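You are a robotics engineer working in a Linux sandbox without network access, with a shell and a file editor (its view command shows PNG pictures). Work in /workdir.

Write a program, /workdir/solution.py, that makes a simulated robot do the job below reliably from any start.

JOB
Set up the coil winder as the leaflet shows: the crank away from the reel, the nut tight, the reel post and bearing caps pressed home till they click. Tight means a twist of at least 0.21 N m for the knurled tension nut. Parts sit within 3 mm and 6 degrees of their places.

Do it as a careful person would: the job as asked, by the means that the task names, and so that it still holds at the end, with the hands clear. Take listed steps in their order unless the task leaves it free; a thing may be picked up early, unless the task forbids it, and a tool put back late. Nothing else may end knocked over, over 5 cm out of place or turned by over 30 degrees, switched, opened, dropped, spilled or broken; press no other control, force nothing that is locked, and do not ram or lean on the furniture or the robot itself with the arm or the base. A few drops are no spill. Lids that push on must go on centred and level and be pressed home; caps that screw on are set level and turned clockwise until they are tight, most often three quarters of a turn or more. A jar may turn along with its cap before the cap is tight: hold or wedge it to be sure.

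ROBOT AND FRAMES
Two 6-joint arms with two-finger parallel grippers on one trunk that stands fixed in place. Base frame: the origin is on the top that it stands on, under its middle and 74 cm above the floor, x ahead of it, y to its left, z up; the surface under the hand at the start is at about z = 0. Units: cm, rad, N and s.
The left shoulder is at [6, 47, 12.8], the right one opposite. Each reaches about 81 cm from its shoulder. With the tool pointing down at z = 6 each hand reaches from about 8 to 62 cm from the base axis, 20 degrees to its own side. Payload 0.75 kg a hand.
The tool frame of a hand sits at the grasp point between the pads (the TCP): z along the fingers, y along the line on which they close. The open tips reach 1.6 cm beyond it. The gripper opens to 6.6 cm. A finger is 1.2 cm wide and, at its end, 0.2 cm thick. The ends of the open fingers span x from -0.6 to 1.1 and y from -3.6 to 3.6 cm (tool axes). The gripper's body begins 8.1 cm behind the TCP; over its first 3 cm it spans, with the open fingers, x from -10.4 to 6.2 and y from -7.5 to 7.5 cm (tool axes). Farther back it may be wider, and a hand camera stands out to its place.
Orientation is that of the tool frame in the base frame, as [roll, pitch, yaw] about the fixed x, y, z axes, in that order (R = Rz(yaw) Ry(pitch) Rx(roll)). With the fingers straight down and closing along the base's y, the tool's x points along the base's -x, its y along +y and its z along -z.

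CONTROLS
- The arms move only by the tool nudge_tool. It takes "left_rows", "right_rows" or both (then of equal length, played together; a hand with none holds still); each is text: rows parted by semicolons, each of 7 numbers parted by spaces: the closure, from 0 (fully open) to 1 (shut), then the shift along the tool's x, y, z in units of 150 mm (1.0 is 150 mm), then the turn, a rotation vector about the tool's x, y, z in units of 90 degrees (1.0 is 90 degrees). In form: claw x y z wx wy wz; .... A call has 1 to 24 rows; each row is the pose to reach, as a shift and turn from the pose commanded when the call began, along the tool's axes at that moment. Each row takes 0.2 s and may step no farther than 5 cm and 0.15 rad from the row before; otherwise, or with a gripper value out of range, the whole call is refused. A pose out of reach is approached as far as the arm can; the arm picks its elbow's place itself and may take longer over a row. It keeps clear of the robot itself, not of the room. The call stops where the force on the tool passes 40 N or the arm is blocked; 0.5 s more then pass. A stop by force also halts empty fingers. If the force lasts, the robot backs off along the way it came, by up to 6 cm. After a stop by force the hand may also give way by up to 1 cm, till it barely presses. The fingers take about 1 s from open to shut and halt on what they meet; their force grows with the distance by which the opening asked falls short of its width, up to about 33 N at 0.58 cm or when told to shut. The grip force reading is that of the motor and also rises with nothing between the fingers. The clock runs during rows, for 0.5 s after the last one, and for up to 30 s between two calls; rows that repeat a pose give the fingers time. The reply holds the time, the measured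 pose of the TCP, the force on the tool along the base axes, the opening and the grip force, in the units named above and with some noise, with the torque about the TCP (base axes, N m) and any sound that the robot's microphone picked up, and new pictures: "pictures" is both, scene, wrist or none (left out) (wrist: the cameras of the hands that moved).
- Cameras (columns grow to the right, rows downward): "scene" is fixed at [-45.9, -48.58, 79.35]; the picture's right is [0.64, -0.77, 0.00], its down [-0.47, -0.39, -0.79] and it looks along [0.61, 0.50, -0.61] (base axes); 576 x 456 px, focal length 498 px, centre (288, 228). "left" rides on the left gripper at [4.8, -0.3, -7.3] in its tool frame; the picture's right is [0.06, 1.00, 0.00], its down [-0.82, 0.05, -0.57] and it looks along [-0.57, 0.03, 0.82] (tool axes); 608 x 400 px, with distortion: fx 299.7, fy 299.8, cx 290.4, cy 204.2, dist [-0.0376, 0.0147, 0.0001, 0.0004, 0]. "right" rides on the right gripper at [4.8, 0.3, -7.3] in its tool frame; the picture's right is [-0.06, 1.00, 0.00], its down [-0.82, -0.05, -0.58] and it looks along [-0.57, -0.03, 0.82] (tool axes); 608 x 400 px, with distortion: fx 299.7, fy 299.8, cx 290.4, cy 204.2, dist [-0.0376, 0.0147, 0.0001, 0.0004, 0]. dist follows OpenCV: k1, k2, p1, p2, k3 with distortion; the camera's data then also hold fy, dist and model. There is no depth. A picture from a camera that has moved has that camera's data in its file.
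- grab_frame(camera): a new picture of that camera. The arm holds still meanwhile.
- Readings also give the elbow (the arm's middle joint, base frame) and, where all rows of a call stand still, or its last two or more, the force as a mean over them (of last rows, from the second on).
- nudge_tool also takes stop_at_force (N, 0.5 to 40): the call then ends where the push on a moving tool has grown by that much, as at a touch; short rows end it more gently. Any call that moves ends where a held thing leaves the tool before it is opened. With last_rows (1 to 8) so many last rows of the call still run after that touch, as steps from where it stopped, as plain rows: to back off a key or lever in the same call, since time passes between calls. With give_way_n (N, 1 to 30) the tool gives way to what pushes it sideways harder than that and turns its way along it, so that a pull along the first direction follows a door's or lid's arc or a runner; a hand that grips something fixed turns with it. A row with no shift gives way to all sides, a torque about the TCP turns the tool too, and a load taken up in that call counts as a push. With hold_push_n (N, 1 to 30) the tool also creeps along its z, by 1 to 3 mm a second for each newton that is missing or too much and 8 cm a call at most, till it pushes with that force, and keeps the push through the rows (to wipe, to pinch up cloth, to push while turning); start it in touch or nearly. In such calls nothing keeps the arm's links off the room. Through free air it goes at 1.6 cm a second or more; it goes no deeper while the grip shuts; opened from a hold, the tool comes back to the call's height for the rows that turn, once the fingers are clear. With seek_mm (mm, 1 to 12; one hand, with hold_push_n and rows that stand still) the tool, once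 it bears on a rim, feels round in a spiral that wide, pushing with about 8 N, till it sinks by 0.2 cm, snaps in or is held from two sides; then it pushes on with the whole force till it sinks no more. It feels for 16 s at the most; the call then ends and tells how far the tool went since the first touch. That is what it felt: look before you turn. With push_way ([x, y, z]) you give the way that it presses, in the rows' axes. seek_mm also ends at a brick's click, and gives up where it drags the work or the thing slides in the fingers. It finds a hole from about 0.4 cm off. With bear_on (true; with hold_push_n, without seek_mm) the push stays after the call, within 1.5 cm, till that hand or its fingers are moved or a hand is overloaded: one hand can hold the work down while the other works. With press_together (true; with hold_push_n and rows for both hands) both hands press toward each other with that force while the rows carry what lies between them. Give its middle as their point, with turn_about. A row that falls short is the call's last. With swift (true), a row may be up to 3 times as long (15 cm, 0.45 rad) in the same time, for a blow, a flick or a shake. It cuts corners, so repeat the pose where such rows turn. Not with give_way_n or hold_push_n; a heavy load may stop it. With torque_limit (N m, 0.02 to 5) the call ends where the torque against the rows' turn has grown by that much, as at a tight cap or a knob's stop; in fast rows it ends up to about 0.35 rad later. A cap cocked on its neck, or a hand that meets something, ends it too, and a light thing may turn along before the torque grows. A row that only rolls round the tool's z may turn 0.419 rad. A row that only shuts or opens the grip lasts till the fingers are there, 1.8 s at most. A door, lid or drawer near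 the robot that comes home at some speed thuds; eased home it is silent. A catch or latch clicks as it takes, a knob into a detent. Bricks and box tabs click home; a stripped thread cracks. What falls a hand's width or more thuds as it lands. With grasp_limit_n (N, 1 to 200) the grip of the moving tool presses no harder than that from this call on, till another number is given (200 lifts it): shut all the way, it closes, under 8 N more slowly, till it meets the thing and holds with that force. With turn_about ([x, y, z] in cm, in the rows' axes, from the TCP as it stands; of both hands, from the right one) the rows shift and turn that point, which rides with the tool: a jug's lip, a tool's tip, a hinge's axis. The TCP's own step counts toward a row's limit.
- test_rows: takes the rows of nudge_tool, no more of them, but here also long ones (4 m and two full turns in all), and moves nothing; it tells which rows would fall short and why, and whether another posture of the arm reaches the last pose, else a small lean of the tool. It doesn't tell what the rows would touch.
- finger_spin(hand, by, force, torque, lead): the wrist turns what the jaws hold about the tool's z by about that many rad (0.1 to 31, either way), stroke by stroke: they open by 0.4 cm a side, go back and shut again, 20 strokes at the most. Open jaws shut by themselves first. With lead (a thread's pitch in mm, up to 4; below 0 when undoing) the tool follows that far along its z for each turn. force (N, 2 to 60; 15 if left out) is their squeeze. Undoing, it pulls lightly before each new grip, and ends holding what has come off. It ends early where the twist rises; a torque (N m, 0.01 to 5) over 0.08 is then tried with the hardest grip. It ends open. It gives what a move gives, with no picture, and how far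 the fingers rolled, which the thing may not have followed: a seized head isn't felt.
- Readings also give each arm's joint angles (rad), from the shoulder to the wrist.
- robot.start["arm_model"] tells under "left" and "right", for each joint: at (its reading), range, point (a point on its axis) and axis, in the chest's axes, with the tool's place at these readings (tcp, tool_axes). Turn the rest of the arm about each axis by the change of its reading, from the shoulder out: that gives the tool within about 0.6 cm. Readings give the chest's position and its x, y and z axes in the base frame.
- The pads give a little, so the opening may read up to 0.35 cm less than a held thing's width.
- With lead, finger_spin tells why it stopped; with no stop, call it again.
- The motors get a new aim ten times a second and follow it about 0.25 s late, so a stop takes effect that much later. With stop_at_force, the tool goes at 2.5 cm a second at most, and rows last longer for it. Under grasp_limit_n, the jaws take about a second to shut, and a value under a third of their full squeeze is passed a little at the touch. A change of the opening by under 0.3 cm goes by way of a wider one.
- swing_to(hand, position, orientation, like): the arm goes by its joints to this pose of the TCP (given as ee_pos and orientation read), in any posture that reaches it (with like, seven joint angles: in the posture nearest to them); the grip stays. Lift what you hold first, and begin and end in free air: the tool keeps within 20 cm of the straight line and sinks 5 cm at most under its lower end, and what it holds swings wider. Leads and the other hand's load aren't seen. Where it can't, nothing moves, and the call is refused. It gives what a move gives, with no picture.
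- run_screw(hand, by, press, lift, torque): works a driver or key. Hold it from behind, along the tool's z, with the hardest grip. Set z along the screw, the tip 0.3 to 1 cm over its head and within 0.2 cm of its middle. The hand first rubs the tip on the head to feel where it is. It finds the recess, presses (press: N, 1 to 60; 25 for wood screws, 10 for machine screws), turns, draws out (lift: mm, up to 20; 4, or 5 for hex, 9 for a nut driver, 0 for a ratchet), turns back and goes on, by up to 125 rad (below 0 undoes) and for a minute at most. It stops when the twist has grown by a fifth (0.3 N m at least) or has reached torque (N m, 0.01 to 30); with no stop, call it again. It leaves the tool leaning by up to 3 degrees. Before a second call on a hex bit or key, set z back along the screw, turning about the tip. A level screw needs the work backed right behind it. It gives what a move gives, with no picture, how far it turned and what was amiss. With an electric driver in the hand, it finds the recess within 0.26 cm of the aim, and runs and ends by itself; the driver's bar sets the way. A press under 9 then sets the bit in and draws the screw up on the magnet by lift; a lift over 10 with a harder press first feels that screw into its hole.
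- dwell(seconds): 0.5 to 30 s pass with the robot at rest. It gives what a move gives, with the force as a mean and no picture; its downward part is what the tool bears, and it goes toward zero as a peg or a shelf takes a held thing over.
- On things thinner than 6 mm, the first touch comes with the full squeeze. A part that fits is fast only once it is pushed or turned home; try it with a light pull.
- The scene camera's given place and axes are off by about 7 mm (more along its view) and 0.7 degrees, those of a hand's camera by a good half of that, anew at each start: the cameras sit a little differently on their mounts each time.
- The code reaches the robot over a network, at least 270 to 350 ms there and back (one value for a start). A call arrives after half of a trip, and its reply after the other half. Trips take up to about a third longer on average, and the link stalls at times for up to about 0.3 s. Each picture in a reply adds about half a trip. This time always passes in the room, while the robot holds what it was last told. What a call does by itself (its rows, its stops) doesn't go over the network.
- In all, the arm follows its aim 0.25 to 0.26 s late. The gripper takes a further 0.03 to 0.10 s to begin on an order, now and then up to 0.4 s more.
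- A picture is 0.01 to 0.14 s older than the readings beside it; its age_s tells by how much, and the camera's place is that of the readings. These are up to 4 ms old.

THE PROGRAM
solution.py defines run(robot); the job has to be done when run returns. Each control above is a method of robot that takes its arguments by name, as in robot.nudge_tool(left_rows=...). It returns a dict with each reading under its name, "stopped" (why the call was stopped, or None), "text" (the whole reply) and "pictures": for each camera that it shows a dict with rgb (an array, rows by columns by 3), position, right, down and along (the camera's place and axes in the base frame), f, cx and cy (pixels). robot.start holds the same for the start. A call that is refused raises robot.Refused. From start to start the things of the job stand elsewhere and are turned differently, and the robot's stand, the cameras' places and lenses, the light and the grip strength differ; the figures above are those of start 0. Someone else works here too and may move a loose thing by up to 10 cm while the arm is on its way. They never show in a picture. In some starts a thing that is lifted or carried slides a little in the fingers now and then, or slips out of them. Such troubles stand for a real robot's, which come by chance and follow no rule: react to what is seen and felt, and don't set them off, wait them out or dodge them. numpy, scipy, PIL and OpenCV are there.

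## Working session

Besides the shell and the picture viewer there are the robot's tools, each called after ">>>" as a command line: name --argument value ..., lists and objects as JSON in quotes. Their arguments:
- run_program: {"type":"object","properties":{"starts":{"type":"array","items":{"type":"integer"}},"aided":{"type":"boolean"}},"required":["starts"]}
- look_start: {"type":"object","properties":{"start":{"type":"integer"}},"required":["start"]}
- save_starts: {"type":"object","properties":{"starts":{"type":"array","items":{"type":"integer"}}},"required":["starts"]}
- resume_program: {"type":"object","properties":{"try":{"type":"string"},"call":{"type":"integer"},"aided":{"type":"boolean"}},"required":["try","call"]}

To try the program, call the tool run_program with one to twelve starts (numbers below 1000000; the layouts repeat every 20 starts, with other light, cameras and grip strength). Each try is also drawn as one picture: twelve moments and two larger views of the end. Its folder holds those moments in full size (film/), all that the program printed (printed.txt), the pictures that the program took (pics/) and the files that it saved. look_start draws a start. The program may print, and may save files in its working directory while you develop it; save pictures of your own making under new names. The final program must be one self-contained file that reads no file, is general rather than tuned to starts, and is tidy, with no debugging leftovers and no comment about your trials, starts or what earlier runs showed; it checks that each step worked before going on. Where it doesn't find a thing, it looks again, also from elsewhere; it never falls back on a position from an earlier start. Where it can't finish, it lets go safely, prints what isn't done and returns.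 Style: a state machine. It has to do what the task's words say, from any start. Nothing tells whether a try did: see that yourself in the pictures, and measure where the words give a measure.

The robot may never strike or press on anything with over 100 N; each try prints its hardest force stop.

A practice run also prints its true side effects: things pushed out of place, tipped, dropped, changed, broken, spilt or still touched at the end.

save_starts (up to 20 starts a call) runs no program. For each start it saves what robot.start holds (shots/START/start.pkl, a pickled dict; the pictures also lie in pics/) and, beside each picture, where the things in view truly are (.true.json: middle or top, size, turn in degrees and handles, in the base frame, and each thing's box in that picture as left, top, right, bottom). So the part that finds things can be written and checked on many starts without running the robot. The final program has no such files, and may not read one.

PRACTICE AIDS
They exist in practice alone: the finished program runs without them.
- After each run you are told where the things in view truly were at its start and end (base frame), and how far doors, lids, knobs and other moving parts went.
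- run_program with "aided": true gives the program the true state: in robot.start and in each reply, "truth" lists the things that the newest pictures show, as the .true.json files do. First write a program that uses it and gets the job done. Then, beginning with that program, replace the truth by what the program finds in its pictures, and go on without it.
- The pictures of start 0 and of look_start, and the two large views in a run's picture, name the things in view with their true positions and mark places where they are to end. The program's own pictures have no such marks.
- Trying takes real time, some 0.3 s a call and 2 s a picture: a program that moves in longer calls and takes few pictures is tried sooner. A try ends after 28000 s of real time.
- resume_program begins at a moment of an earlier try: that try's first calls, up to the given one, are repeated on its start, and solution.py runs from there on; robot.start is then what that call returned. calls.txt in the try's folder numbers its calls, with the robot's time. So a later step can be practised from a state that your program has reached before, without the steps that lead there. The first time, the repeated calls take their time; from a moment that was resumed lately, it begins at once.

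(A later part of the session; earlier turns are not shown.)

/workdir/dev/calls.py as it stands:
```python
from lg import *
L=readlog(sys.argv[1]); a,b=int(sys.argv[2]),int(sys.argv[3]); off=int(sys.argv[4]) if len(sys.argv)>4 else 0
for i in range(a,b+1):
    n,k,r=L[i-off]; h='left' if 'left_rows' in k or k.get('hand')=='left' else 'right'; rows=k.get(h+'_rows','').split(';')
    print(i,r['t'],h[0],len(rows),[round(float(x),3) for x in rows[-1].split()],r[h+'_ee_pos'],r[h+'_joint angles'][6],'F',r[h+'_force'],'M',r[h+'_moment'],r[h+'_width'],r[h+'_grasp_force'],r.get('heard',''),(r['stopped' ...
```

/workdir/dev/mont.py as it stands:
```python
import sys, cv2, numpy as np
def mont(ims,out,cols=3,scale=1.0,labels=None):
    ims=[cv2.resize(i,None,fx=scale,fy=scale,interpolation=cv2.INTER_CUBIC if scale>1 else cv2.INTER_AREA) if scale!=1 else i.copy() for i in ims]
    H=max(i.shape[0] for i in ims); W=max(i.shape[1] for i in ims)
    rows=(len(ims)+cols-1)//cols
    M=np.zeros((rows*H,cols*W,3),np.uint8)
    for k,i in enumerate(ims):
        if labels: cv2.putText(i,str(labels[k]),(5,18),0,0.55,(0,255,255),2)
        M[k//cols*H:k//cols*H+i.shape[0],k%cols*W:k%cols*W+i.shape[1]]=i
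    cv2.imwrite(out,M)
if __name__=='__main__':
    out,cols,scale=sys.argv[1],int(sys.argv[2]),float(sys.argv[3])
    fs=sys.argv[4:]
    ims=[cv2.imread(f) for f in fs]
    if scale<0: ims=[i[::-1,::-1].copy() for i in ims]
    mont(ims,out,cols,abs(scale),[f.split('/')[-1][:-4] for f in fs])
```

>>> run_program --starts '[2,9,15,29,35,1,5,7,8,11,12,16]' --aided true

```text
start 2: the program ran to its end; ended at 1359 s after 752 calls; force stops 0; side effects: none; picture: runs/027_start2/film.png
truly, at the start (base frame, cm): winder upright middle [43.9, 38.4, 0.8], turned -34.0 degrees; winder upright middle [27.8, 55.7, 3.9], turned 15.0 degrees; crank mandrel middle [33.1, -19.1, 3.0], turned -90.0 degrees; cork brake disc middle [17.8, 24.4, 0.4], turned 106.0 degrees; copper wire reel middle [6.6, 8.5, 2.0], turned -19.0 degrees; blue collar middle [26.8, 46.3, 0.6], turned 107.0 degrees; guide pin middle [12.5, 22.9, 2.3], turned 20.0 degrees; guide roller middle [21.5, -30.2, 1.0], turned -53.0 degrees; guide pin middle [11.5, 34.6, 0.6], turned 11.0 degrees; guide roller middle [11.8, -9.0, 1.0], turned -133.0 degrees; bearing cap middle [40.4, -28.6, 0.9], turned -32.0 degrees; bearing cap middle [37.2, 6.6, 0.9], turned -79.0 degrees; reel post middle [24.7, 35.8, 4.7], turned 17.0 degrees; knurled tension nut middle [36.1, 23.5, 0.7], turned 27.0 degrees; copper elbow middle [52.5, -50.0, 1.3], turned -50.0 degrees; adjustable spanner middle [54.5, -34.0, 0.8], turned -98.0 degrees
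truly, at the end (base frame, cm): winder upright middle [23.6, -2.4, 4.7], turned -90.0 degrees; winder upright middle [23.6, 9.0, 4.7], turned -90.0 degrees; crank mandrel middle [23.6, 1.7, 7.7], turned -90.0 degrees; cork brake disc middle [28.8, 18.6, 3.2], turned 3.0 degrees; copper wire reel middle [28.8, 18.6, 5.6], turned 2.0 degrees; blue collar middle [28.8, 18.6, 8.2], turned 76.0 degrees; guide pin middle [31.4, 11.6, 3.1], turned 76.0 degrees; guide roller middle [31.4, 4.6, 3.4], turned 122.0 degrees; guide pin middle [31.4, 4.6, 3.1], turned 20.0 degrees; guide roller middle [31.4, 11.5, 3.4], turned -96.0 degrees; bearing cap middle [23.6, 9.0, 8.7], turned -90.0 degrees; bearing cap middle [23.6, -2.4, 8.7], turned 90.0 degrees; knurled tension nut middle [28.8, 18.6, 9.5], turned -13.0 degrees; copper elbow middle [52.5, -50.0, 1.3], turned -50.0 degrees; g clamp middle [52.5, 50.0, 1.3], turned 82.0 degrees; adjustable spanner middle [54.5, -34.0, 0.8], turned -98.0 degrees
The coil winder is set up.

start 9: the program ran to its end; ended at 1269 s after 683 calls; force stops 0; side effects: none; picture: runs/027_start9/film.png
truly, at the start (base frame, cm): winder upright middle [30.9, 53.7, 3.9], turned -52.0 degrees; winder upright middle [19.0, 51.7, 3.9], turned -73.0 degrees; crank mandrel middle [33.1, -19.1, 3.0], turned -90.0 degrees; cork brake disc middle [6.5, 12.2, 0.4], turned -8.0 degrees; copper wire reel middle [8.2, 21.1, 2.0], turned -95.0 degrees; blue collar middle [20.2, 40.3, 0.6], turned -119.0 degrees; guide pin middle [38.0, 7.3, 2.3], turned 48.0 degrees; guide roller middle [12.6, -26.1, 1.0], turned 112.0 degrees; guide roller middle [26.3, -23.9, 1.0], turned 59.0 degrees; bearing cap middle [13.0, -1.0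, 0.9], turned -172.0 degrees; bearing cap middle [42.1, -26.9, 0.9], turned -146.0 degrees; reel post middle [17.8, 31.6, 4.7], turned 44.0 degrees; knurled tension nut middle [40.3, 18.4, 0.7], turned -49.0 degrees; copper elbow middle [52.5, -50.0, 1.3], turned -50.0 degrees; adjustable spanner middle [54.5, -34.0, 0.8], turned -98.0 degrees; oil can middle [65.5, -42.0, 9.3], turned 70.0 degrees
truly, at the end (base frame, cm): winder upright middle [23.6, 9.0, 4.7], turned -90.0 degrees; winder upright middle [23.6, -2.4, 4.7], turned 90.0 degrees; crank mandrel middle [23.7, 1.8, 7.7], turned -90.0 degrees; copper wire reel middle [28.8, 18.6, 5.6], turned 28.0 degrees; blue collar middle [28.8, 18.6, 8.2], turned -52.0 degrees; guide pin middle [31.4, 11.6, 3.1], turned 81.0 degrees; guide roller middle [31.4, 11.6, 3.4], turned -104.0 degrees; guide pin middle [31.4, 4.6, 3.1], turned -123.0 degrees; guide roller middle [31.4, 4.6, 3.4], turned 121.0 degrees; bearing cap middle [23.6, 9.0, 8.7], turned 90.0 degrees; bearing cap middle [23.6, -2.4, 8.7], turned -90.0 degrees; knurled tension nut middle [28.8, 18.6, 9.5], turned 68.0 degrees; g clamp middle [52.5, 50.0, 1.3], turned 82.0 degrees; copper elbow middle [52.5, -50.0, 1.3], turned -50.0 degrees; adjustable spanner middle [54.5, -34.0, 0.8], turned -98.0 degrees; grey felt pack middle [62.0, 37.0, 1.8], turned -93.0 degrees
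Setback in state pick: the left arm stopped: out of reach
The coil winder is set up.

start 15: the program ran to its end; ended at 1302 s after 719 calls; force stops 0; side effects: none; picture: runs/027_start15/film.png
truly, at the start (base frame, cm): winder upright middle [11.3, 3.3, 3.9], turned 157.0 degrees; winder upright middle [1.9, 34.1, 3.9], turned -75.0 degrees; crank mandrel middle [33.1, -29.1, 3.0], turned -90.0 degrees; cork brake disc middle [28.6, 35.8, 0.4], turned -83.0 degrees; copper wire reel middle [20.0, 24.2, 2.0], turned -81.0 degrees; guide pin middle [37.9, 12.4, 2.3], turned 9.0 degrees; guide roller middle [39.8, -16.1, 1.0], turned 173.0 degrees; guide pin middle [37.9, 36.7, 2.3], turned 68.0 degrees; guide roller middle [22.5, -22.4, 1.0], turned -84.0 degrees; bearing cap middle [4.8, -22.4, 0.9], turned -133.0 degrees; bearing cap middle [15.5, -3.5, 0.9], turned -132.0 degrees; reel post middle [36.3, -9.9, 4.7], turned -46.0 degrees; knurled tension nut middle [22.3, 36.5, 0.7], turned 167.0 degrees; leaflet middle [54.7, -0.6, 13.3], turned -88.0 degrees; grey felt pack middle [62.0, 27.0, 1.8], turned -93.0 degrees; g clamp middle [52.5, 40.0, 1.3], turned 82.0 degrees
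truly, at the end (base frame, cm): winder upright middle [23.6, -1.0, 4.7], turned 90.0 degrees; winder upright middle [23.6, -12.4, 4.7], turned 90.0 degrees; crank mandrel middle [23.6, -8.2, 7.7], turned -90.0 degrees; copper wire reel middle [28.8, 8.6, 5.6], turned -172.0 degrees; blue collar middle [28.8, 8.6, 8.2], turned 66.0 degrees; guide roller middle [31.5, -5.4, 3.4], turned -129.0 degrees; guide roller middle [31.4, 1.6, 3.4], turned 164.0 degrees; bearing cap middle [23.6, -1.0, 8.7], turned -90.0 degrees; bearing cap middle [23.6, -12.4, 8.7], turned 90.0 degrees; knurled tension nut middle [28.8, 8.6, 9.5], turned 24.0 degrees; g clamp middle [52.5, 40.0, 1.3], turned 82.0 degrees; adjustable spanner middle [54.5, -44.0, 0.8], turned -98.0 degrees; yellow bead pack middle [54.5, 56.5, 1.8], turned 5.0 degrees; copper elbow middle [52.5, -60.0, 1.3], turned -50.0 degrees; red hook pack middle [62.2, 39.0, 1.8], turned -88.0 degrees; oil can middle [65.5, -52.0, 9.3], turned 70.0 degrees
Setback in state insert: the winder upright did not go into its seat
Setback in state recover: the left arm stopped: stopped in row 4 (left hand): the held thing left the tool; the commanded pose is now the measured one
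The coil winder is set up.

start 29: the program ran to its end; ended at 1334 s after 708 calls; force stops 0; side effects: none; picture: runs/027_start29/film.png
truly, at the start (base frame, cm): winder upright middle [30.9, 53.7, 3.9], turned -52.0 degrees; winder upright middle [19.0, 51.7, 3.9], turned -73.0 degrees; crank mandrel middle [33.1, -19.1, 3.0], turned -90.0 degrees; cork brake disc middle [6.5, 12.2, 0.4], turned -8.0 degrees; copper wire reel middle [8.2, 21.1, 2.0], turned -95.0 degrees; blue collar middle [20.2, 40.3, 0.6], turned -119.0 degrees; guide pin middle [38.0, 7.3, 2.3], turned 48.0 degrees; guide roller middle [12.6, -26.1, 1.0], turned 112.0 degrees; guide pin middle [7.8, 36.4, 2.3], turned -43.0 degrees; guide roller middle [26.3, -23.9, 1.0], turned 59.0 degrees; bearing cap middle [13.0, -1.0, 0.9], turned -172.0 degrees; bearing cap middle [42.1, -26.9, 0.9], turned -146.0 degrees; reel post middle [17.8, 31.6, 4.7], turned 44.0 degrees; knurled tension nut middle [40.3, 18.4, 0.7], turned -49.0 degrees; copper elbow middle [52.5, -50.0, 1.3], turned -50.0 degrees; adjustable spanner middle [54.5, -34.0, 0.8], turned -98.0 degrees
truly, at the end (base frame, cm): winder upright middle [23.6, 9.0, 4.7], turned -90.0 degrees; winder upright middle [23.6, -2.4, 4.7], turned 90.0 degrees; crank mandrel middle [23.6, 1.8, 7.7], turned -90.0 degrees; copper wire reel middle [28.8, 18.6, 5.6], turned 35.0 degrees; blue collar middle [28.8, 18.6, 8.2], turned -87.0 degrees; guide pin middle [31.4, 11.6, 3.1], turned 84.0 degrees; guide roller middle [31.5, 11.6, 3.4], turned -104.0 degrees; guide pin middle [31.4, 4.6, 3.1], turned -123.0 degrees; guide roller middle [31.4, 4.6, 3.4], turned 117.0 degrees; bearing cap middle [23.6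, 9.0, 8.7], turned 90.0 degrees; bearing cap middle [23.6, -2.4, 8.7], turned -90.0 degrees; knurled tension nut middle [28.8, 18.6, 9.5], turned -83.0 degrees; g clamp middle [52.5, 50.0, 1.3], turned 82.0 degrees; copper elbow middle [52.5, -50.0, 1.3], turned -50.0 degrees; adjustable spanner middle [54.5, -34.0, 0.8], turned -98.0 degrees; grey felt pack middle [62.0, 37.0, 1.8], turned -93.0 degrees
The coil winder is set up.

start 35: the program ran to its end; ended at 1266 s after 716 calls; force stops 0; side effects: none; picture: runs/027_start35/film.png
truly, at the start (base frame, cm): winder upright middle [11.3, 3.3, 3.9], turned 157.0 degrees; winder upright middle [1.9, 34.1, 3.9], turned -75.0 degrees; crank mandrel middle [33.1, -29.1, 3.0], turned -90.0 degrees; cork brake disc middle [28.7, 35.8, 0.4], turned -83.0 degrees; copper wire reel middle [20.0, 24.2, 2.0], turned -81.0 degrees; blue collar middle [14.9, 9.8, 0.6], turned 88.0 degrees; guide pin middle [37.9, 12.4, 2.3], turned 9.0 degrees; guide roller middle [39.8, -16.1, 1.0], turned 173.0 degrees; guide pin middle [38.0, 36.7, 2.3], turned 68.0 degrees; guide roller middle [22.5, -22.4, 1.0], turned -84.0 degrees; bearing cap middle [4.8, -22.4, 0.9], turned -133.0 degrees; bearing cap middle [15.4, -3.5, 0.9], turned -132.0 degrees; reel post middle [36.3, -9.9, 4.7], turned -46.0 degrees; knurled tension nut middle [22.3, 36.5, 0.7], turned 167.0 degrees; leaflet middle [54.7, -0.6, 13.3], turned -88.0 degrees; grey felt pack middle [62.0, 27.0, 1.8], turned -93.0 degrees
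truly, at the end (base frame, cm): winder upright middle [23.6, -1.0, 4.7], turned 90.0 degrees; winder upright middle [23.6, -12.4, 4.7], turned 90.0 degrees; crank mandrel middle [23.6, -8.3, 7.7], turned -90.0 degrees; cork brake disc middle [28.8, 8.6, 3.2], turned 166.0 degrees; copper wire reel middle [28.8, 8.6, 5.6], turned -172.0 degrees; blue collar middle [28.8, 8.6, 8.2], turned 30.0 degrees; guide pin middle [31.4, -5.4, 3.1], turned -169.0 degrees; guide roller middle [31.4, -5.5, 3.4], turned -128.0 degrees; guide pin middle [31.4, 1.6, 3.1], turned -56.0 degrees; guide roller middle [31.4, 1.6, 3.4], turned -176.0 degrees; bearing cap middle [23.6, -1.0, 8.7], turned -90.0 degrees; bearing cap middle [23.6, -12.4, 8.7], turned 90.0 degrees; knurled tension nut middle [28.8, 8.6, 9.5], turned 23.0 degrees; g clamp middle [52.5, 40.0, 1.3], turned 82.0 degrees; adjustable spanner middle [54.5, -44.0, 0.8], turned -98.0 degrees; yellow bead pack middle [54.5, 56.5, 1.8], turned 5.0 degrees
Setback in state pick: the left arm stopped: out of reach
Setback in state pick: the left arm stopped: out of reach
The coil winder is set up.

start 1: the program ran to its end; ended at 1273 s after 708 calls; force stops 0; side effects: none; picture: runs/027_start1/film.png
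truly, at the start (base frame, cm): winder upright middle [31.0, 46.9, 3.9], turned -32.0 degrees; crank mandrel middle [33.1, -29.1, 3.0], turned -90.0 degrees; cork brake disc middle [13.7, -6.4, 0.4], turned -9.0 degrees; copper wire reel middle [30.5, 36.3, 2.0], turned 107.0 degrees; blue collar middle [48.0, 24.5, 0.6], turned -104.0 degrees; guide pin middle [16.3, 0.0, 2.3], turned 164.0 degrees; guide roller middle [40.2, -16.7, 1.0], turned -150.0 degrees; guide roller middle [11.4, -19.5, 1.0], turned -110.0 degrees; bearing cap middle [37.6, -9.6, 0.9], turned 82.0 degrees; bearing cap middle [22.5, -43.8, 0.9], turned -58.0 degrees; reel post middle [36.3, 11.0, 4.7], turned -110.0 degrees; knurled tension nut middle [3.7, 33.5, 0.7], turned 10.0 degrees; leaflet middle [55.9, -5.7, 13.3], turned -97.0 degrees; g clamp middle [52.5, 40.0, 1.3], turned 82.0 degrees; grey felt pack middle [62.0, 27.0, 1.8], turned -93.0 degrees
truly, at the end (base frame, cm): winder upright middle [23.6, -12.4, 4.7], turned 90.0 degrees; winder upright middle [23.6, -1.0, 4.7], turned -90.0 degrees; crank mandrel middle [23.6, -8.3, 7.7], turned -90.0 degrees; cork brake disc middle [28.8, 8.6, 3.2], turned -171.0 degrees; copper wire reel middle [28.8, 8.6, 5.6], turned 7.0 degrees; blue collar middle [28.8, 8.6, 8.2], turned -154.0 degrees; guide roller middle [31.4, -5.4, 3.4], turned -136.0 degrees; guide pin middle [31.4, 1.6, 3.1], turned -138.0 degrees; guide roller middle [31.4, 1.6, 3.4], turned 139.0 degrees; bearing cap middle [23.6, -12.4, 8.7], turned 90.0 degrees; bearing cap middle [23.6, -1.0, 8.7], turned -90.0 degrees; knurled tension nut middle [28.8, 8.6, 9.5], turned -31.0 degrees; g clamp middle [52.5, 40.0, 1.3], turned 82.0 degrees; adjustable spanner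 middle [54.5, -44.0, 0.8], turned -98.0 degrees; yellow bead pack middle [54.5, 56.5, 1.8], turned 5.0 degrees; copper elbow middle [52.5, -60.0, 1.3], turned -50.0 degrees
The coil winder is set up.

start 5: the program ran to its end; ended at 1251 s after 692 calls; force stops 0; side effects: none; picture: runs/027_start5/film.png
truly, at the start (base frame, cm): winder upright middle [36.5, 10.5, 3.9], turned 163.0 degrees; winder upright middle [39.4, 3.7, 3.9], turned -147.0 degrees; crank mandrel middle [33.1, -29.1, 3.0], turned -90.0 degrees; cork brake disc middle [16.7, 35.5, 0.4], turned -68.0 degrees; copper wire reel middle [39.8, 34.2, 2.0], turned -44.0 degrees; blue collar middle [7.4, 23.7, 0.6], turned -147.0 degrees; guide pin middle [13.5, 35.4, 2.3], turned 99.0 degrees; guide roller middle [21.8, -24.3, 1.0], turned -172.0 degrees; guide pin middle [33.3, 39.4, 2.3], turned -5.0 degrees; bearing cap middle [26.7, -46.1, 0.9], turned -150.0 degrees; bearing cap middle [16.8, -33.4, 0.9], turned 105.0 degrees; reel post middle [13.9, 8.8, 4.7], turned -40.0 degrees; knurled tension nut middle [8.8, 17.7, 0.7], turned 7.0 degrees; adjustable spanner middle [54.5, -44.0, 0.8], turned -98.0 degrees; copper elbow middle [52.5, -60.0, 1.3], turned -50.0 degrees; g clamp middle [52.5, 40.0, 1.3], turned 82.0 degrees
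truly, at the end (base frame, cm): winder upright middle [23.6, -1.0, 4.7], turned 90.0 degrees; winder upright middle [23.6, -12.4, 4.7], turned 90.0 degrees; crank mandrel middle [23.6, -8.2, 7.7], turned -90.0 degrees; copper wire reel middle [28.8, 8.6, 5.6], turned 78.0 degrees; blue collar middle [28.8, 8.6, 8.2], turned -70.0 degrees; guide pin middle [31.4, -5.4, 3.1], turned -139.0 degrees; guide roller middle [31.4, 1.6, 3.4], turned 103.0 degrees; guide pin middle [31.4, 1.6, 3.1], turned 40.0 degrees; guide roller middle [31.4, -5.4, 3.4], turned 160.0 degrees; bearing cap middle [23.6, -1.0, 8.7], turned -90.0 degrees; bearing cap middle [23.6, -12.4, 8.7], turned 90.0 degrees; knurled tension nut middle [28.8, 8.6, 9.5], turned 46.0 degrees; g clamp middle [52.5, 40.0, 1.3], turned 82.0 degrees; adjustable spanner middle [54.5, -44.0, 0.8], turned -98.0 degrees; copper elbow middle [52.5, -60.0, 1.3], turned -50.0 degrees; red hook pack middle [62.2, 39.0, 1.8], turned -88.0 degrees
The coil winder is set up.

start 7: the program ran to its end; ended at 1126 s after 652 calls; force stops 0; side effects: none; picture: runs/027_start7/film.png
truly, at the start (base frame, cm): winder upright middle [23.5, 23.9, 3.9], turned -149.0 degrees; winder upright middle [42.2, 26.6, 3.9], turned 137.0 degrees; crank mandrel middle [33.1, -29.1, 3.0], turned -90.0 degrees; cork brake disc middle [20.7, 18.1, 0.4], turned 168.0 degrees; copper wire reel middle [37.0, 45.3, 2.0], turned 102.0 degrees; blue collar middle [17.3, 28.1, 0.6], turned -1.0 degrees; guide pin middle [34.7, 38.7, 2.3], turned -71.0 degrees; guide roller middle [16.3, -30.6, 1.0], turned 80.0 degrees; guide pin middle [22.9, 34.6, 2.3], turned -64.0 degrees; guide roller middle [39.2, -19.9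, 1.0], turned -102.0 degrees; bearing cap middle [38.9, -11.8, 0.9], turned 85.0 degrees; bearing cap middle [39.4, -1.3, 0.9], turned -113.0 degrees; reel post middle [38.0, 14.0, 4.7], turned 48.0 degrees; knurled tension nut middle [23.2, 45.7, 0.7], turned 127.0 degrees; leaflet middle [54.5, -3.5, 13.3], turned -92.0 degrees; g clamp middle [52.5, 40.0, 1.3], turned 82.0 degrees
truly, at the end (base frame, cm): winder upright middle [23.6, -1.0, 4.7], turned -90.0 degrees; winder upright middle [23.6, -12.4, 4.7], turned 90.0 degrees; crank mandrel middle [23.6, -8.2, 7.7], turned -90.0 degrees; copper wire reel middle [28.8, 8.6, 5.6], turned 133.0 degrees; blue collar middle [28.8, 8.6, 8.2], turned 66.0 degrees; guide roller middle [31.4, 1.6, 3.4], turned 6.0 degrees; guide pin middle [31.4, 1.6, 3.1], turned 10.0 degrees; guide roller middle [31.4, -5.4, 3.4], turned -4.0 degrees; bearing cap middle [23.6, -1.0, 8.7], turned 90.0 degrees; bearing cap middle [23.6, -12.4, 8.7], turned -90.0 degrees; knurled tension nut middle [28.8, 8.6, 9.5], turned -178.0 degrees; g clamp middle [52.5, 40.0, 1.3], turned 82.0 degrees; adjustable spanner middle [54.5, -44.0, 0.8], turned -98.0 degrees; yellow bead pack middle [54.5, 56.5, 1.8], turned 5.0 degrees; copper elbow middle [52.5, -60.0, 1.3], turned -50.0 degrees; red hook pack middle [62.2, 39.0, 1.8], turned -88.0 degrees
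The coil winder is set up.

start 8: the program ran to its end; ended at 1233 s after 654 calls; force stops 0; side effects: none; picture: runs/027_start8/film.png
truly, at the start (base frame, cm): winder upright middle [22.5, 25.4, 3.9], turned 41.0 degrees; winder upright middle [47.6, 23.2, 3.9], turned -90.0 degrees; crank mandrel middle [33.1, -29.1, 3.0], turned -90.0 degrees; cork brake disc middle [41.7, 27.7, 0.4], turned 179.0 degrees; copper wire reel middle [6.8, 18.6, 2.0], turned 171.0 degrees; blue collar middle [17.7, 35.8, 0.6], turned -166.0 degrees; guide pin middle [14.7, 29.8, 2.3], turned -57.0 degrees; guide roller middle [8.6, -7.6, 1.0], turned 46.0 degrees; guide pin middle [14.5, 14.7, 2.3], turned -168.0 degrees; guide roller middle [34.3, -47.3, 1.0], turned -43.0 degrees; bearing cap middle [38.3, -7.4, 0.9], turned -146.0 degrees; bearing cap middle [46.2, -30.0, 0.9], turned 118.0 degrees; reel post middle [36.7, 36.0, 4.7], turned -145.0 degrees; knurled tension nut middle [23.7, 34.6, 0.7], turned 99.0 degrees; adjustable spanner middle [54.5, -44.0, 0.8], turned -98.0 degrees; copper elbow middle [52.5, -60.0, 1.3], turned -50.0 degrees
truly, at the end (base frame, cm): winder upright middle [23.6, -1.0, 4.7], turned 90.0 degrees; winder upright middle [23.6, -12.4, 4.7], turned -90.0 degrees; crank mandrel middle [23.6, -8.4, 7.7], turned -90.0 degrees; copper wire reel middle [28.8, 8.6, 5.6], turned 116.0 degrees; blue collar middle [28.8, 8.6, 8.2], turned 124.0 degrees; guide pin middle [31.4, -5.4, 3.1], turned -131.0 degrees; guide roller middle [31.4, -5.4, 3.4], turned -157.0 degrees; guide pin middle [31.4, 1.6, 3.1], turned -64.0 degrees; guide roller middle [31.5, 1.6, 3.4], turned -41.0 degrees; bearing cap middle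 [23.6, -12.4, 8.7], turned 90.0 degrees; bearing cap middle [23.6, -1.0, 8.7], turned -90.0 degrees; knurled tension nut middle [28.8, 8.6, 9.5], turned 15.0 degrees; g clamp middle [52.5, 40.0, 1.3], turned 82.0 degrees; adjustable spanner middle [54.5, -44.0, 0.8], turned -98.0 degrees; yellow bead pack middle [54.5, 56.5, 1.8], turned 5.0 degrees; copper elbow middle [52.5, -60.0, 1.3], turned -50.0 degrees
The coil winder is set up.

start 11: the program ran to its end; ended at 1244 s after 691 calls; force stops 0; side effects: none; picture: runs/027_start11/film.png
truly, at the start (base frame, cm): winder upright middle [41.1, 5.3, 3.9], turned 120.0 degrees; winder upright middle [11.6, -11.2, 3.9], turned 57.0 degrees; crank mandrel middle [33.1, -29.1, 3.0], turned -90.0 degrees; cork brake disc middle [39.6, -1.3, 0.4], turned -68.0 degrees; copper wire reel middle [37.8, 13.4, 2.0], turned 98.0 degrees; guide pin middle [30.5, 31.4, 2.3], turned 80.0 degrees; guide roller middle [37.1, -10.5, 1.0], turned -3.0 degrees; guide pin middle [36.1, 46.5, 2.3], turned -39.0 degrees; guide roller middle [38.7, -16.7, 1.0], turned -165.0 degrees; bearing cap middle [22.8, -48.9, 0.9], turned -71.0 degrees; reel post middle [38.0, 38.0, 4.7], turned 72.0 degrees; knurled tension nut middle [17.0, 27.6, 0.7], turned 150.0 degrees; leaflet middle [56.0, -4.2, 13.3], turned -89.0 degrees; g clamp middle [52.5, 40.0, 1.3], turned 82.0 degrees; grey felt pack middle [62.0, 27.0, 1.8], turned -93.0 degrees; red hook pack middle [62.2, 39.0, 1.8], turned -88.0 degrees
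truly, at the end (base frame, cm): winder upright middle [23.6, -12.4, 4.7], turned 90.0 degrees; winder upright middle [23.6, -1.0, 4.7], turned 90.0 degrees; crank mandrel middle [23.6, -8.2, 7.7], turned -90.0 degrees; copper wire reel middle [28.8, 8.6, 5.6], turned 66.0 degrees; blue collar middle [28.8, 8.6, 8.2], turned -55.0 degrees; guide pin middle [31.4, -5.4, 3.1], turned 94.0 degrees; guide roller middle [31.4, -5.4, 3.4], turned 150.0 degrees; guide pin middle [31.4, 1.6, 3.1], turned 34.0 degrees; guide roller middle [31.4, 1.6, 3.4], turned -161.0 degrees; bearing cap middle [23.6, -1.0, 8.7], turned 90.0 degrees; bearing cap middle [23.6, -12.4, 8.7], turned 90.0 degrees; reel post middle [28.8, 8.6, 5.6], turned -91.0 degrees; knurled tension nut middle [28.8, 8.6, 9.5], turned -137.0 degrees; g clamp middle [52.5, 40.0, 1.3], turned 82.0 degrees; adjustable spanner middle [54.5, -44.0, 0.8], turned -98.0 degrees; yellow bead pack middle [54.5, 56.5, 1.8], turned 5.0 degrees
The coil winder is set up.

start 12: the program ran to its end; ended at 1209 s after 676 calls; force stops 0; side effects: none; picture: runs/027_start12/film.png
truly, at the start (base frame, cm): winder upright middle [14.2, 11.8, 3.9], turned 50.0 degrees; winder upright middle [20.6, 42.5, 3.9], turned 178.0 degrees; crank mandrel middle [33.1, -19.1, 3.0], turned -90.0 degrees; cork brake disc middle [39.5, 18.8, 0.4], turned -69.0 degrees; copper wire reel middle [24.7, 28.3, 2.0], turned -162.0 degrees; blue collar middle [23.3, 35.8, 0.6], turned 95.0 degrees; guide pin middle [7.5, 31.1, 2.3], turned -145.0 degrees; guide roller middle [14.1, -3.0, 1.0], turned -134.0 degrees; guide pin middle [7.3, 13.1, 2.3], turned 153.0 degrees; guide roller middle [7.3, -24.5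, 1.0], turned 50.0 degrees; bearing cap middle [42.7, -20.1, 0.9], turned -168.0 degrees; bearing cap middle [9.0, -17.4, 0.9], turned -131.0 degrees; reel post middle [41.7, 49.0, 4.7], turned -169.0 degrees; knurled tension nut middle [50.0, 36.1, 0.7], turned 2.0 degrees; copper elbow middle [52.5, -50.0, 1.3], turned -50.0 degrees; adjustable spanner middle [54.5, -34.0, 0.8], turned -98.0 degrees
truly, at the end (base frame, cm): winder upright middle [23.6, 9.0, 4.7], turned 90.0 degrees; winder upright middle [23.6, -2.4, 4.7], turned -90.0 degrees; crank mandrel middle [23.7, 1.7, 7.7], turned -90.0 degrees; cork brake disc middle [28.8, 18.6, 3.2], turned 119.0 degrees; copper wire reel middle [28.8, 18.6, 5.6], turned -83.0 degrees; blue collar middle [28.8, 18.6, 8.2], turned 26.0 degrees; guide pin middle [31.4, 4.6, 3.1], turned 134.0 degrees; guide roller middle [31.4, 11.5, 3.4], turned -104.0 degrees; guide pin middle [31.4, 11.6, 3.1], turned -161.0 degrees; guide roller middle [31.4, 4.6, 3.4], turned -164.0 degrees; bearing cap middle [23.6, -2.4, 8.7], turned 90.0 degrees; bearing cap middle [23.6, 9.0, 8.7], turned 90.0 degrees; reel post middle [28.8, 18.6, 5.6], turned -90.0 degrees; knurled tension nut middle [28.8, 18.6, 9.5], turned -105.0 degrees; copper elbow middle [52.5, -50.0, 1.3], turned -50.0 degrees; g clamp middle [52.5, 50.0, 1.3], turned 82.0 degrees
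The coil winder is set up.

start 16: the program ran to its end; ended at 1166 s after 681 calls; force stops 0; side effects: none; picture: runs/027_start16/film.png
truly, at the start (base frame, cm): winder upright middle [13.3, 19.9, 3.9], turned 60.0 degrees; winder upright middle [42.6, 37.7, 3.9], turned -136.0 degrees; crank mandrel middle [33.1, -29.1, 3.0], turned -90.0 degrees; cork brake disc middle [21.9, 16.9, 0.4], turned 2.0 degrees; copper wire reel middle [17.6, 30.5, 2.0], turned -71.0 degrees; blue collar middle [27.6, 43.4, 0.6], turned -13.0 degrees; guide pin middle [20.4, 47.6, 2.3], turned 96.0 degrees; guide roller middle [21.8, -40.2, 1.0], turned 128.0 degrees; guide pin middle [36.6, -12.3, 2.3], turned -82.0 degrees; guide roller middle [43.8, -36.0, 1.0], turned 23.0 degrees; bearing cap middle [7.2, -26.0, 0.9], turned -35.0 degrees; bearing cap middle [39.3, -6.2, 0.9], turned -81.0 degrees; reel post middle [20.0, 38.2, 4.7], turned -179.0 degrees; knurled tension nut middle [38.5, -0.4, 0.7], turned 8.0 degrees; adjustable spanner middle [54.5, -44.0, 0.8], turned -98.0 degrees; copper elbow middle [52.5, -60.0, 1.3], turned -50.0 degrees
truly, at the end (base frame, cm): winder upright middle [23.6, -12.4, 4.7], turned -90.0 degrees; winder upright middle [23.6, -1.0, 4.7], turned -90.0 degrees; crank mandrel middle [23.6, -8.2, 7.7], turned -90.0 degrees; cork brake disc middle [28.8, 8.6, 3.2], turned -41.0 degrees; copper wire reel middle [28.8, 8.6, 5.6], turned -164.0 degrees; blue collar middle [28.8, 8.6, 8.2], turned -156.0 degrees; guide pin middle [31.4, 1.6, 3.1], turned 147.0 degrees; guide roller middle [31.4, -5.4, 3.4], turned -143.0 degrees; guide roller middle [31.4, 1.5, 3.4], turned -28.0 degrees; bearing cap middle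 [23.6, -1.0, 8.7], turned -90.0 degrees; bearing cap middle [23.6, -12.4, 8.7], turned -90.0 degrees; knurled tension nut middle [28.8, 8.6, 9.5], turned 23.0 degrees; g clamp middle [52.5, 40.0, 1.3], turned 82.0 degrees; adjustable spanner middle [54.5, -44.0, 0.8], turned -98.0 degrees; yellow bead pack middle [54.5, 56.5, 1.8], turned 5.0 degrees; copper elbow middle [52.5, -60.0, 1.3], turned -50.0 degrees
The coil winder is set up.
```

```bash
cd /workdir; ./nut 027; ./sk 027 | cut -c1-260
```

```text
1 t6.11 z11 op2.78 n10 turn312 last11 0.38/0.37 True; zmax 12 opmin 2.80
11 t6.24 z11 op2.89 n3 turn133 last50 0.05/0.03 False; t6.89 z10 op2.77 n8 turn275 last21 0.35/0.38 True; zmax 12 opmin 2.82
12 t6.24 z8 op2.78 n15 turn526 last28 0.32/0.34 True; zmax 11 opmin 2.82
15 t6.24 z9 op2.83 n6 turn78 last11 0.37/0.41 True; zmax 11 opmin 2.78
16 t0.13 z8 op2.83 n3 turn124 last53 0.09/0.08 False; t4.29 z9 op2.89 n3 turn138 last50 0.09/0.06 False; t6.24 z12 op2.80 n5 turn45 last10 0.39/0.45 True; zmax 12 opmin 2.82
2 t6.11 z10 op2.79 n5 turn159 last14 0.38/0.40 True; zmax 10 opmin 2.80
29 t6.24 z9 op2.90 n3 turn130 last50 0.05/0.03 False; t6.63 z10 op2.83 n9 turn186 last14 0.33/0.38 True; zmax 10 opmin 2.81
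35 t6.24 z11 op2.82 n6 turn108 last14 0.34/0.38 True; zmax 12 opmin 2.77
5 t6.24 z10 op2.87 n12 turn528 last47 0.21/0.18 False; t6.37 z11 op2.79 n7 turn221 last17 0.38/0.41 True; zmax 11 opmin 2.82
7 t6.11 z11 op2.83 n4 turn175 last56 0.10/0.07 False; t6.24 z10 op2.81 n11 turn364 last15 0.42/0.40 True; zmax 13 opmin 2.80
8 t6.11 z10 op2.79 n8 turn173 last19 0.30/0.36 True; zmax 11 opmin 2.82
9 t6.24 z9 op2.92 n9 turn293 last24 0.37/0.36 True; zmax 11 opmin 2.82
1 505 upright: | 1.44 1.34 0.02; 549 upright: | 1.11 0.62 0.33; 
11 258 wire: | 0.26 0.14; 551 upright: | 1.61 | 1.43 0.04; 
12 
15 305 collar: | 1.74 -0.11; 537 upright: | 2.36 | 2.31 | 2.35 1.96; 
16 
2 250 post: | 1.34 1.28 -0.04; 
29 
35 510 upright: | 0.59 0.03; 
5 
7 
8 484 upright: | 0.50 0.50 0.49; 
9 
```

```bash
cd /workdir && grep -n "SETBACK" runs/027_start*/notes.txt | cut -c1-140; a=$(grep "SETBACK" runs/027_start15/notes.txt | head -1 | cut -d' ' -f1); ./n 027_start15 $((a-75)) $((a+45)) "in hand\|plate" 
```

```text
runs/027_start15/notes.txt:318:582 1072s SETBACK insert the winder upright did not go into its seat
runs/027_start15/notes.txt:320:583 1074s SETBACK recover the left arm stopped: stopped in row 4 (left hand): the held thing left the tool; t
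runs/027_start35/notes.txt:317:570 1018s SETBACK pick the left arm stopped: out of reach
runs/027_start35/notes.txt:326:582 1051s SETBACK pick the left arm stopped: out of reach
runs/027_start9/notes.txt:188:345 682s SETBACK pick the left arm stopped: out of reach
508 956s expected T[-5.46 -1.65 0.48] y90.0 t0 lean 0.35 [-0. -0.01 -1.] 1.54
508 956s held [0.42 0.42 0.41 0.4 0.75 0.75 0.89 0.89 0.75 0.74 0.45 0.51 0.38 0.38 0.29 0.34 0.39 0.38 0.37 0.39] [-0.2 0.53 -0.35 -0.61 -0.17 0.03]
512 961s settled [0.49 0.4 0.24 0.18 -0.23 0.03]
522 972s sunk 0.05 [0.18 0.45 0.52 0.13 0.01 -0.08] [2.1, 6.9, 9.7] 0
523 973s pressed [0.01 0.38 0.64 -0.08 0.13 0.05] [-3.6, -10.7, 0.6] 0
527 980s check 0.97 172 [0.5 0.18 0.62 -0.33 -0.29 -0.34] T[-4.54 -1.27 0.] y90.0 t0
530 986s asked left False [2.69 33.55 6.6] 13.85 [-0.15 0.55 -0.82] [0.96 0.27 -0.] 5.60 5.63
531 986s asked left False [2.45 34.42 7.06] 13.07 [-0.09 0.33 -0.94] [-0.96 -0.27 0.] 5.60 5.63
532 986s asked left False [2.64 33.73 6.8] 13.68 [-0.09 0.33 -0.94] [0.96 0.27 -0.] 5.60 5.63
534 996s asked left False [2.2 34.33 6.23] 13.22 [0.55 0.15 -0.82] [-0.27 0.96 0.] 3.20 3.21
535 996s asked left False [1.6 34.17 5.8] 13.56 [0.55 0.15 -0.82] [0.27 -0.96 -0.] 3.20 3.21
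537 1004s asked left True [2.81 33.12 6.6] 14.24 [-0.15 0.55 -0.82] [0.96 0.27 -0.] 4.60 4.62
537 1004s == plan winder upright left 4.47 4.00 4.60 lean 35.02 35.00 True [24.01 -12.27 0.8]
539 1006s asked left True [3.33 32.13 12.11] 15.10 [-0.15 0.55 -0.82] [0.96 0.27 -0.] 6.60 6.60
540 1010s look 0.85 229 [-0.14 -1.87 -0.01 0.01 0.01 -0.06] T[-5.42 -1.19 0.05] y-75.0 t0
547 1019s between 0.86 194 [0.11 0.22 -0.01 0.01 0.01 0.02] T[-5.42 -1.19 0.05] y-75.0 t0
549 1022s closed 3.94 33.20 [0.01 1.17 -1.02 0.21 -0.09 -0.18]
552 1032s expected T[-4.3 -0.69 -19.58] y90.0 t3 lean 35.26 [0. -0.58 -0.82] 3.90
552 1032s held [0.33 0.16 0.16 0.18 0.15 0.19 0.3 0.28 0.15 0.19 0.17 0.15 0.13 0.16 0.02 0.1 -0.05 0.19 -0.05 0.21] [2. 0.52 -3.9 0.6 2.63 0.06]
556 1037s settled [-0.45 -2.42 5.47 -1.07 -0.16 0.07]
558 1039s sunk 2.36 [-0.52 -1.06 23.61 -0.32 -0.08 -0.31] [-3.5, 5.4, 6.6] 0
561 1043s expected T[-4.74 0.55 -19.42] y90.0 t0 lean 32.26 [-0.02 -0.53 -0.85] 3.90
561 1043s held [0.18 0.12 0.2 0.2 0.19 0.19 0.3 0.28 0.14 0.14 0.15 0.24 0.16 0.21 0.06 0.13 0.05 0.18 0.06 0.16] [1.42 0.75 -0.1 0.27 1.14 0.14]
565 1048s settled [-0.94 -1.3 5.54 -0.72 -0.31 -0.37]
567 1050s sunk 2.31 [-1.59 -0.49 23.15 0.21 -0.52 -0.38] [-1.1, -1.2, 3.8] 0
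570 1054s expected T[-4.73 -1.13 -19.54] y90.0 t3 lean 33.30 [-0.01 -0.55 -0.84] 3.90
570 1054s held [0.08 0.06 0.12 0.09 0.12 0.14 0.24 0.24 0.13 0.14 0.11 0.08 0.07 0.08 0.1 0.1 0.05 0.09 0.07 0.1] [1.19 1.06 0.51 -0.07 0.99 0.18]
574 1059s settled [-1. -1.8 6.21 -0.63 0.35 0.45]
576 1061s sunk 2.35 [-1.12 -1.13 23.52 -0.21 0.1 0.25] [-1.5, -0.6, 5.7] 0
580 1070s sunk 1.96 [-1.98 -0.96 19.59 -0.34 -0.11 -0.31] [-0.5, -4.5, 11.3] 0
582 1072s SETBACK insert the winder upright did not go into its seat
583 1074s SETBACK recover the left arm stopped: stopped in row 4 (left hand): the held thing left the tool; the commanded pose is now the measured one
583 1074s lose winder upright [24.03 -12.07 10.57]
592 1104s has bearing cap 0.83 [15.86 -3.31 0.9] 0.00 T[-3.64 -1.94 -0.02] y-132.0 t0
592 1104s has crank mandrel 0.77 [33.39 -28.16 3.] 89.99 T[-2.89 -9.35 -0.01] y-90.0 t8
592 1104s has bearing cap 0.77 [5.07 -22.19 0.9] 0.00 T[-2.66 -2.11 -0.] y-133.0 t0
592 1104s has winder upright 1.03 [24. -12.23 4.7] 0.01 T[-3.99 -1.67 0.02] y90.0 t0
592 1104s == plan winder upright right -0.87 1.60 3.20 lean 0.01 0.00 True [24.01 -12.27 0.8]
593 1109s look 0.96 172 [-0.08 0.12 -0. -0.01 -0.01 0.43] T[-3.89 -1.79 0.02] y90.0 t0
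600 1118s between 0.80 162 [0.01 0.28 -0.01 -0.01 -0.01 -0.2] T[-3.89 -1.79 0.02] y90.0 t0
602 1121s closed 1.52 32.70 [0.04 -0.77 -0.11 0.09 0.01 0.02]
604 1124s expected T[-4.61 -1.88 -15.49] y90.0 t1 lean 0.63 [-0.01 -0.01 -1.] 1.56
604 1124s held [0.32 0.34 0.22 0.2 0.25 0.27 0.3 0.34 0.39 0.38 0.41 0.39 0.41 0.39 0.24 0.24 0.6 0.53 0.77 0.76] [0.77 -0.56 15.99 0.52 -0.06 0.19]
605 1126s expected T[-4.11 -1.31 0.8] y90.0 t1 lean 0.52 [-0.01 -0. -1.] 1.56
605 1126s held [0.43 0.43 0.42 0.42 0.77 0.75 0.89 0.89 0.74 0.72 0.43 0.44 0.49 0.48 0.46 0.4 0.32 0.34 0.39 0.42] [0.04 -0.07 0.04 0.07 0.04 0.05]
609 1131s settled [0.45 0.06 0.8 0.46 0.03 -0.11]
621 1144s sunk -0.03 [0.7 0.35 -0.28 0.25 0.06 -0.07] [0.1, 1.3, 11.0] 0
622 1145s pressed [0.71 0.54 -0.28 0.15 0.06 0.16] [-4.8, -7.5, 2.4] 0
626 1152s check 0.94 172 [0.39 0.01 0.22 -0.17 -0.45 -0.05] T[-4.11 -1.27 0.] y90.0 t0
626 1152s == plan crank mandrel right -0.45 2.00 3.60 lean 0.01 0.00 True [24.03 -6.57 7.7]
627 1157s look 0.76 128 [-1.48 -0.12 -0.01 -0.01 0. 0.11] T[-1.43 -9.23 0.] y-90.0 t8
```

```bash
cd /workdir && cat src/i_find.py | sed -n 95,201p; ls runs/027_start15/dbg | sed -n '/^05[3-9]/p' | head -20
```

```text
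def in_hand(part, view):
    """The pose of a part in the fingers; it is taken to have slid only where that fits clearly better."""
    options = []
    for slide, way in itertools.product(np.arange(-0.75, 1.6, 0.25), (view.tool.R[:, 2], -Z)):
        sigma = IN_HAND * [1, 1, 2 if slide else 1, 1, 1, 1]
        axes = turn_onto(view.tool.R[:, 2], way) @ view.tool.R
        fit = fit_shape(part.kind.solid, part.pose + slide * way, [view], sigma, (6, 3, 2, 2), axes=axes)
        options.append((fit.support - 0.12 * bool(slide), fit))
    note("held", np.array([a for a, _ in options]), (view.tool.inv() @ max(options, key=lambda o: o[0])[1].pose).minus(view.tool.inv() @ part.pose) * MM)  #dev
    show("held " + part.kind.name, view, (part.kind.solid, part.pose), (part.kind.solid, max(options, key=lambda o: o[0])[1].pose))  #dev
    return max(options, key=lambda option: option[0])[1].pose


def covered(views, floor):
    """Where hardly a view shows the bare bench or plate."""
    return votes(views, ["wood", "green"], floor).sum(0) < 0.25


def overlap(part, other):
    inner = other.pose.inv()(part.pose(part.kind.solid.inner))
    return (other.kind.solid.distance(inner) < 0).mean() > 0.08


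def find_parts(bench, views, area, likely):
    """Adds the missing parts that the views show within an area: first the plain ones, then the doubtful.

    `likely` lists kinds with poses off the floor that are tried as well.
    """
    floor, colours = bench.floor(floor_grid(area)), list({kind.colour for kind in bench.missing()})
    agreed = dict(zip(colours, np.stack([votes(views, colours, floor + height * Z) for height in LEVELS], 1)))
    bulk = CELL * ndimage.distance_transform_edt(covered(views, floor)) > 4
    beside_bulk = CELL * ndimage.distance_transform_edt(~bulk) > 4
    for most, spread, least in ((5, 0, 0.68), (12, 0.5, 0.52)):
        vacant = beside_bulk & (bench.gap((floor + 0.9 * Z).reshape(-1, 1, 3), np.zeros(1)) > 0).reshape(bulk.shape)
        vacant &= bench.clutter.distance(floor + 14 * Z) > 0
        tries = [Part(kind, pose) for kind in bench.missing() for up in kind.ups
                 for pose in guesses(kind, up, agreed[kind.colour], floor, vacant, most)]
        found = []
        for part in tries + [Part(kind, pose, 0.15) for kind, pose in likely if kind in bench.missing()]:
            near = views_of(bench, part, views)
            if len(near) > 1:
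                score, fit = best_fit(bench, part, near)
                if spread and score > 0.22:
                    score, fit = best_fit(bench, part, near, spread)
                doubts = sum(overlap(phantom, Part(part.kind, fit.pose)) for phantom in bench.phantoms)
                found.append(Part(part.kind, fit.pose, score + part.likeness - 0.04 * doubts))
        for part in sorted(found, key=lambda part: -part.likeness):
            if part.likeness > least and part.kind in bench.missing() and not any(
                    overlap(part, other) or overlap(other, part) for other in bench.parts):
                bench.parts.append(part)


def bare_wood(bench, view):
    """A copy of a view with the known things blanked out and only broad patches counted as wood."""
    view = copy.copy(view)
    view.colours = {"wood": cv2.morphologyEx(view.colours["wood"], cv2.MORPH_OPEN, np.ones((7, 7)))}
    view.free = view.free.copy()
    for piece, pose in bench.obstacles(()):
        corners = view.local(pose(piece.corners))
        if corners[:, 2].min() > 1:
            outline = cv2.convexHull(view.lens.project(corners).round().astype(np.int32))
            cv2.fillPoly(view.free, [outline], 0)
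            cv2.polylines(view.free, [outline], True, 0, 9)
    return view


class Clutter:
    """The room that the leaflet, the wall and other things may fill, carved out of the survey's views."""
    STEP, AREA = 0.5, ((19, -74), (66, 74))

    def __init__(self):
        self.field = None

    def carve(self, bench, views):
        """Takes away the room that the views show to be empty or to be filled by known things."""
        views = [bare_wood(bench, view) for view in views]
        floor, heights = floor_grid(self.AREA, self.STEP), np.arange(0, 32, self.STEP)
        filled = votes(views, ["wood"], floor, unseen=1)[0] < 0.25
        labels = ndimage.label(filled)[0]
        filled &= np.bincount(labels.ravel())[labels] > 30
        leaflet, top = self.leaflet_top(filled, floor, bench.pose.p[1]), np.zeros(filled.shape)
        for height in heights:
            filled[filled] = votes(views, ["wood"], floor[filled] + height * Z)[0] < 0.25
            top += self.STEP * filled
        empty = heights >= np.where(leaflet > 0, leaflet, top)[..., None]
        field = (self.STEP * (ndimage.distance_transform_edt(empty) - 0.5)).astype(np.float32)
        self.field = field if self.field is None else np.maximum(self.field, field)

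    @staticmethod
    def leaflet_top(filled, floor, middle):
        """The height of the leaflet, which leans back from a straight foot behind the plate; zero beside it."""
        front = floor[filled.argmax(0), np.arange(filled.shape[1]), :2].astype(np.float32)
        aside = abs(front[:, 1] - middle)
        along, point = cv2.fitLine(front[aside < 16], cv2.DIST_L1, 0, 0.01, 0.01).reshape(2, 2)
        back = np.sign(along[1]) * np.array([along[1], -along[0]])
        foot = front[(abs((front - point) @ back) < 0.8) & (aside < 28) & filled.any(0)] @ along
        if len(foot) < 50:
            return np.zeros(filled.shape)
        within = abs(floor[..., :2] @ along - (foot.min() + foot.max()) / 2) < np.ptp(foot) / 2 + 0.5
        return within * np.clip(0.8 + 1.85 * (floor[..., :2] - point) @ back, 0, 28)

    def distance(self, points):
        if self.field is None:
            return np.full(points.shape[:-1], np.inf)
        cells = (points - np.r_[self.AREA[0], 0]) / self.STEP
        return ndimage.map_coordinates(self.field, np.moveaxis(cells, -1, 0), order=1, mode="nearest")
0540_43_look_winder_upright.jpg
0547_44_between_winder_upright.jpg
0552_45_held_winder_upright.jpg
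0561_46_held_winder_upright.jpg
0570_47_held_winder_upright.jpg
0593_48_look_winder_upright.jpg
```

```bash
cd /workdir && d=runs/027_start15/dbg; python3 dev/mont.py v/m.jpg 2 0.6 $d/0547* $d/0552* $d/0561* $d/0570*; ./py dev/calls.py 027_start15 547 553
```

```text
547 1018.7 l 1 [0.303, -0.007, 0.001, 0.011, 0.001, 0.0, -0.001] [2.56, 33.32, 7.11] 0.274 F [0.4, -2.1, 4.3] M [0.31, 0.07, -0.04] 4.59 0.0  
548 1020.7 l 2 [0.333, 0.0, 0.0, 0.0, 0.0, 0.0, 0.0] [2.58, 33.31, 7.02] 0.274 F [0.4, 0.0, 3.7] M [0.19, 0.05, 0.0] 4.42 0.0  
549 1022.2 l 2 [1.0, 0.0, 0.0, 0.0, 0.0, 0.0, 0.0] [2.57, 33.33, 6.99] 0.274 F [0.7, -2.4, 7.3] M [0.12, -0.14, -0.08] 3.94 33.2  
550 1024.0 l 5 [1.0, 0.163, 0.006, -0.244, 0.002, -0.011, 0.004] [2.57, 33.37, 11.07] 0.3 F [0.7, -0.8, -8.7] M [-0.31, -0.1, -0.06] 3.89 32.9  
551 1029.8 l 24 [1.0, -2.288, 0.188, -1.828, 0.876, -0.036, -1.346] [19.28, -6.83, 12.76] 2.367 F [-4.7, 13.2, -2.3] M [0.3, 0.02, -0.11] 3.9 32.6  
552 1032.1 l 7 [1.0, 0.067, -0.352, 0.164, 0.064, 0.077, -0.215] [24.0, -10.59, 11.3] 2.656 F [1.8, -5.1, 2.2] M [0.29, 0.0, -0.13] 3.9 32.8  
553 1033.5 l 1 [1.0, -0.038, -0.012, 0.109, -0.006, -0.035, -0.002] [24.1, -10.96, 9.73] 2.681 F [-5.7, 13.7, -2.9] M [-0.35, -0.05, 0.07] 3.9 33.4  
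```

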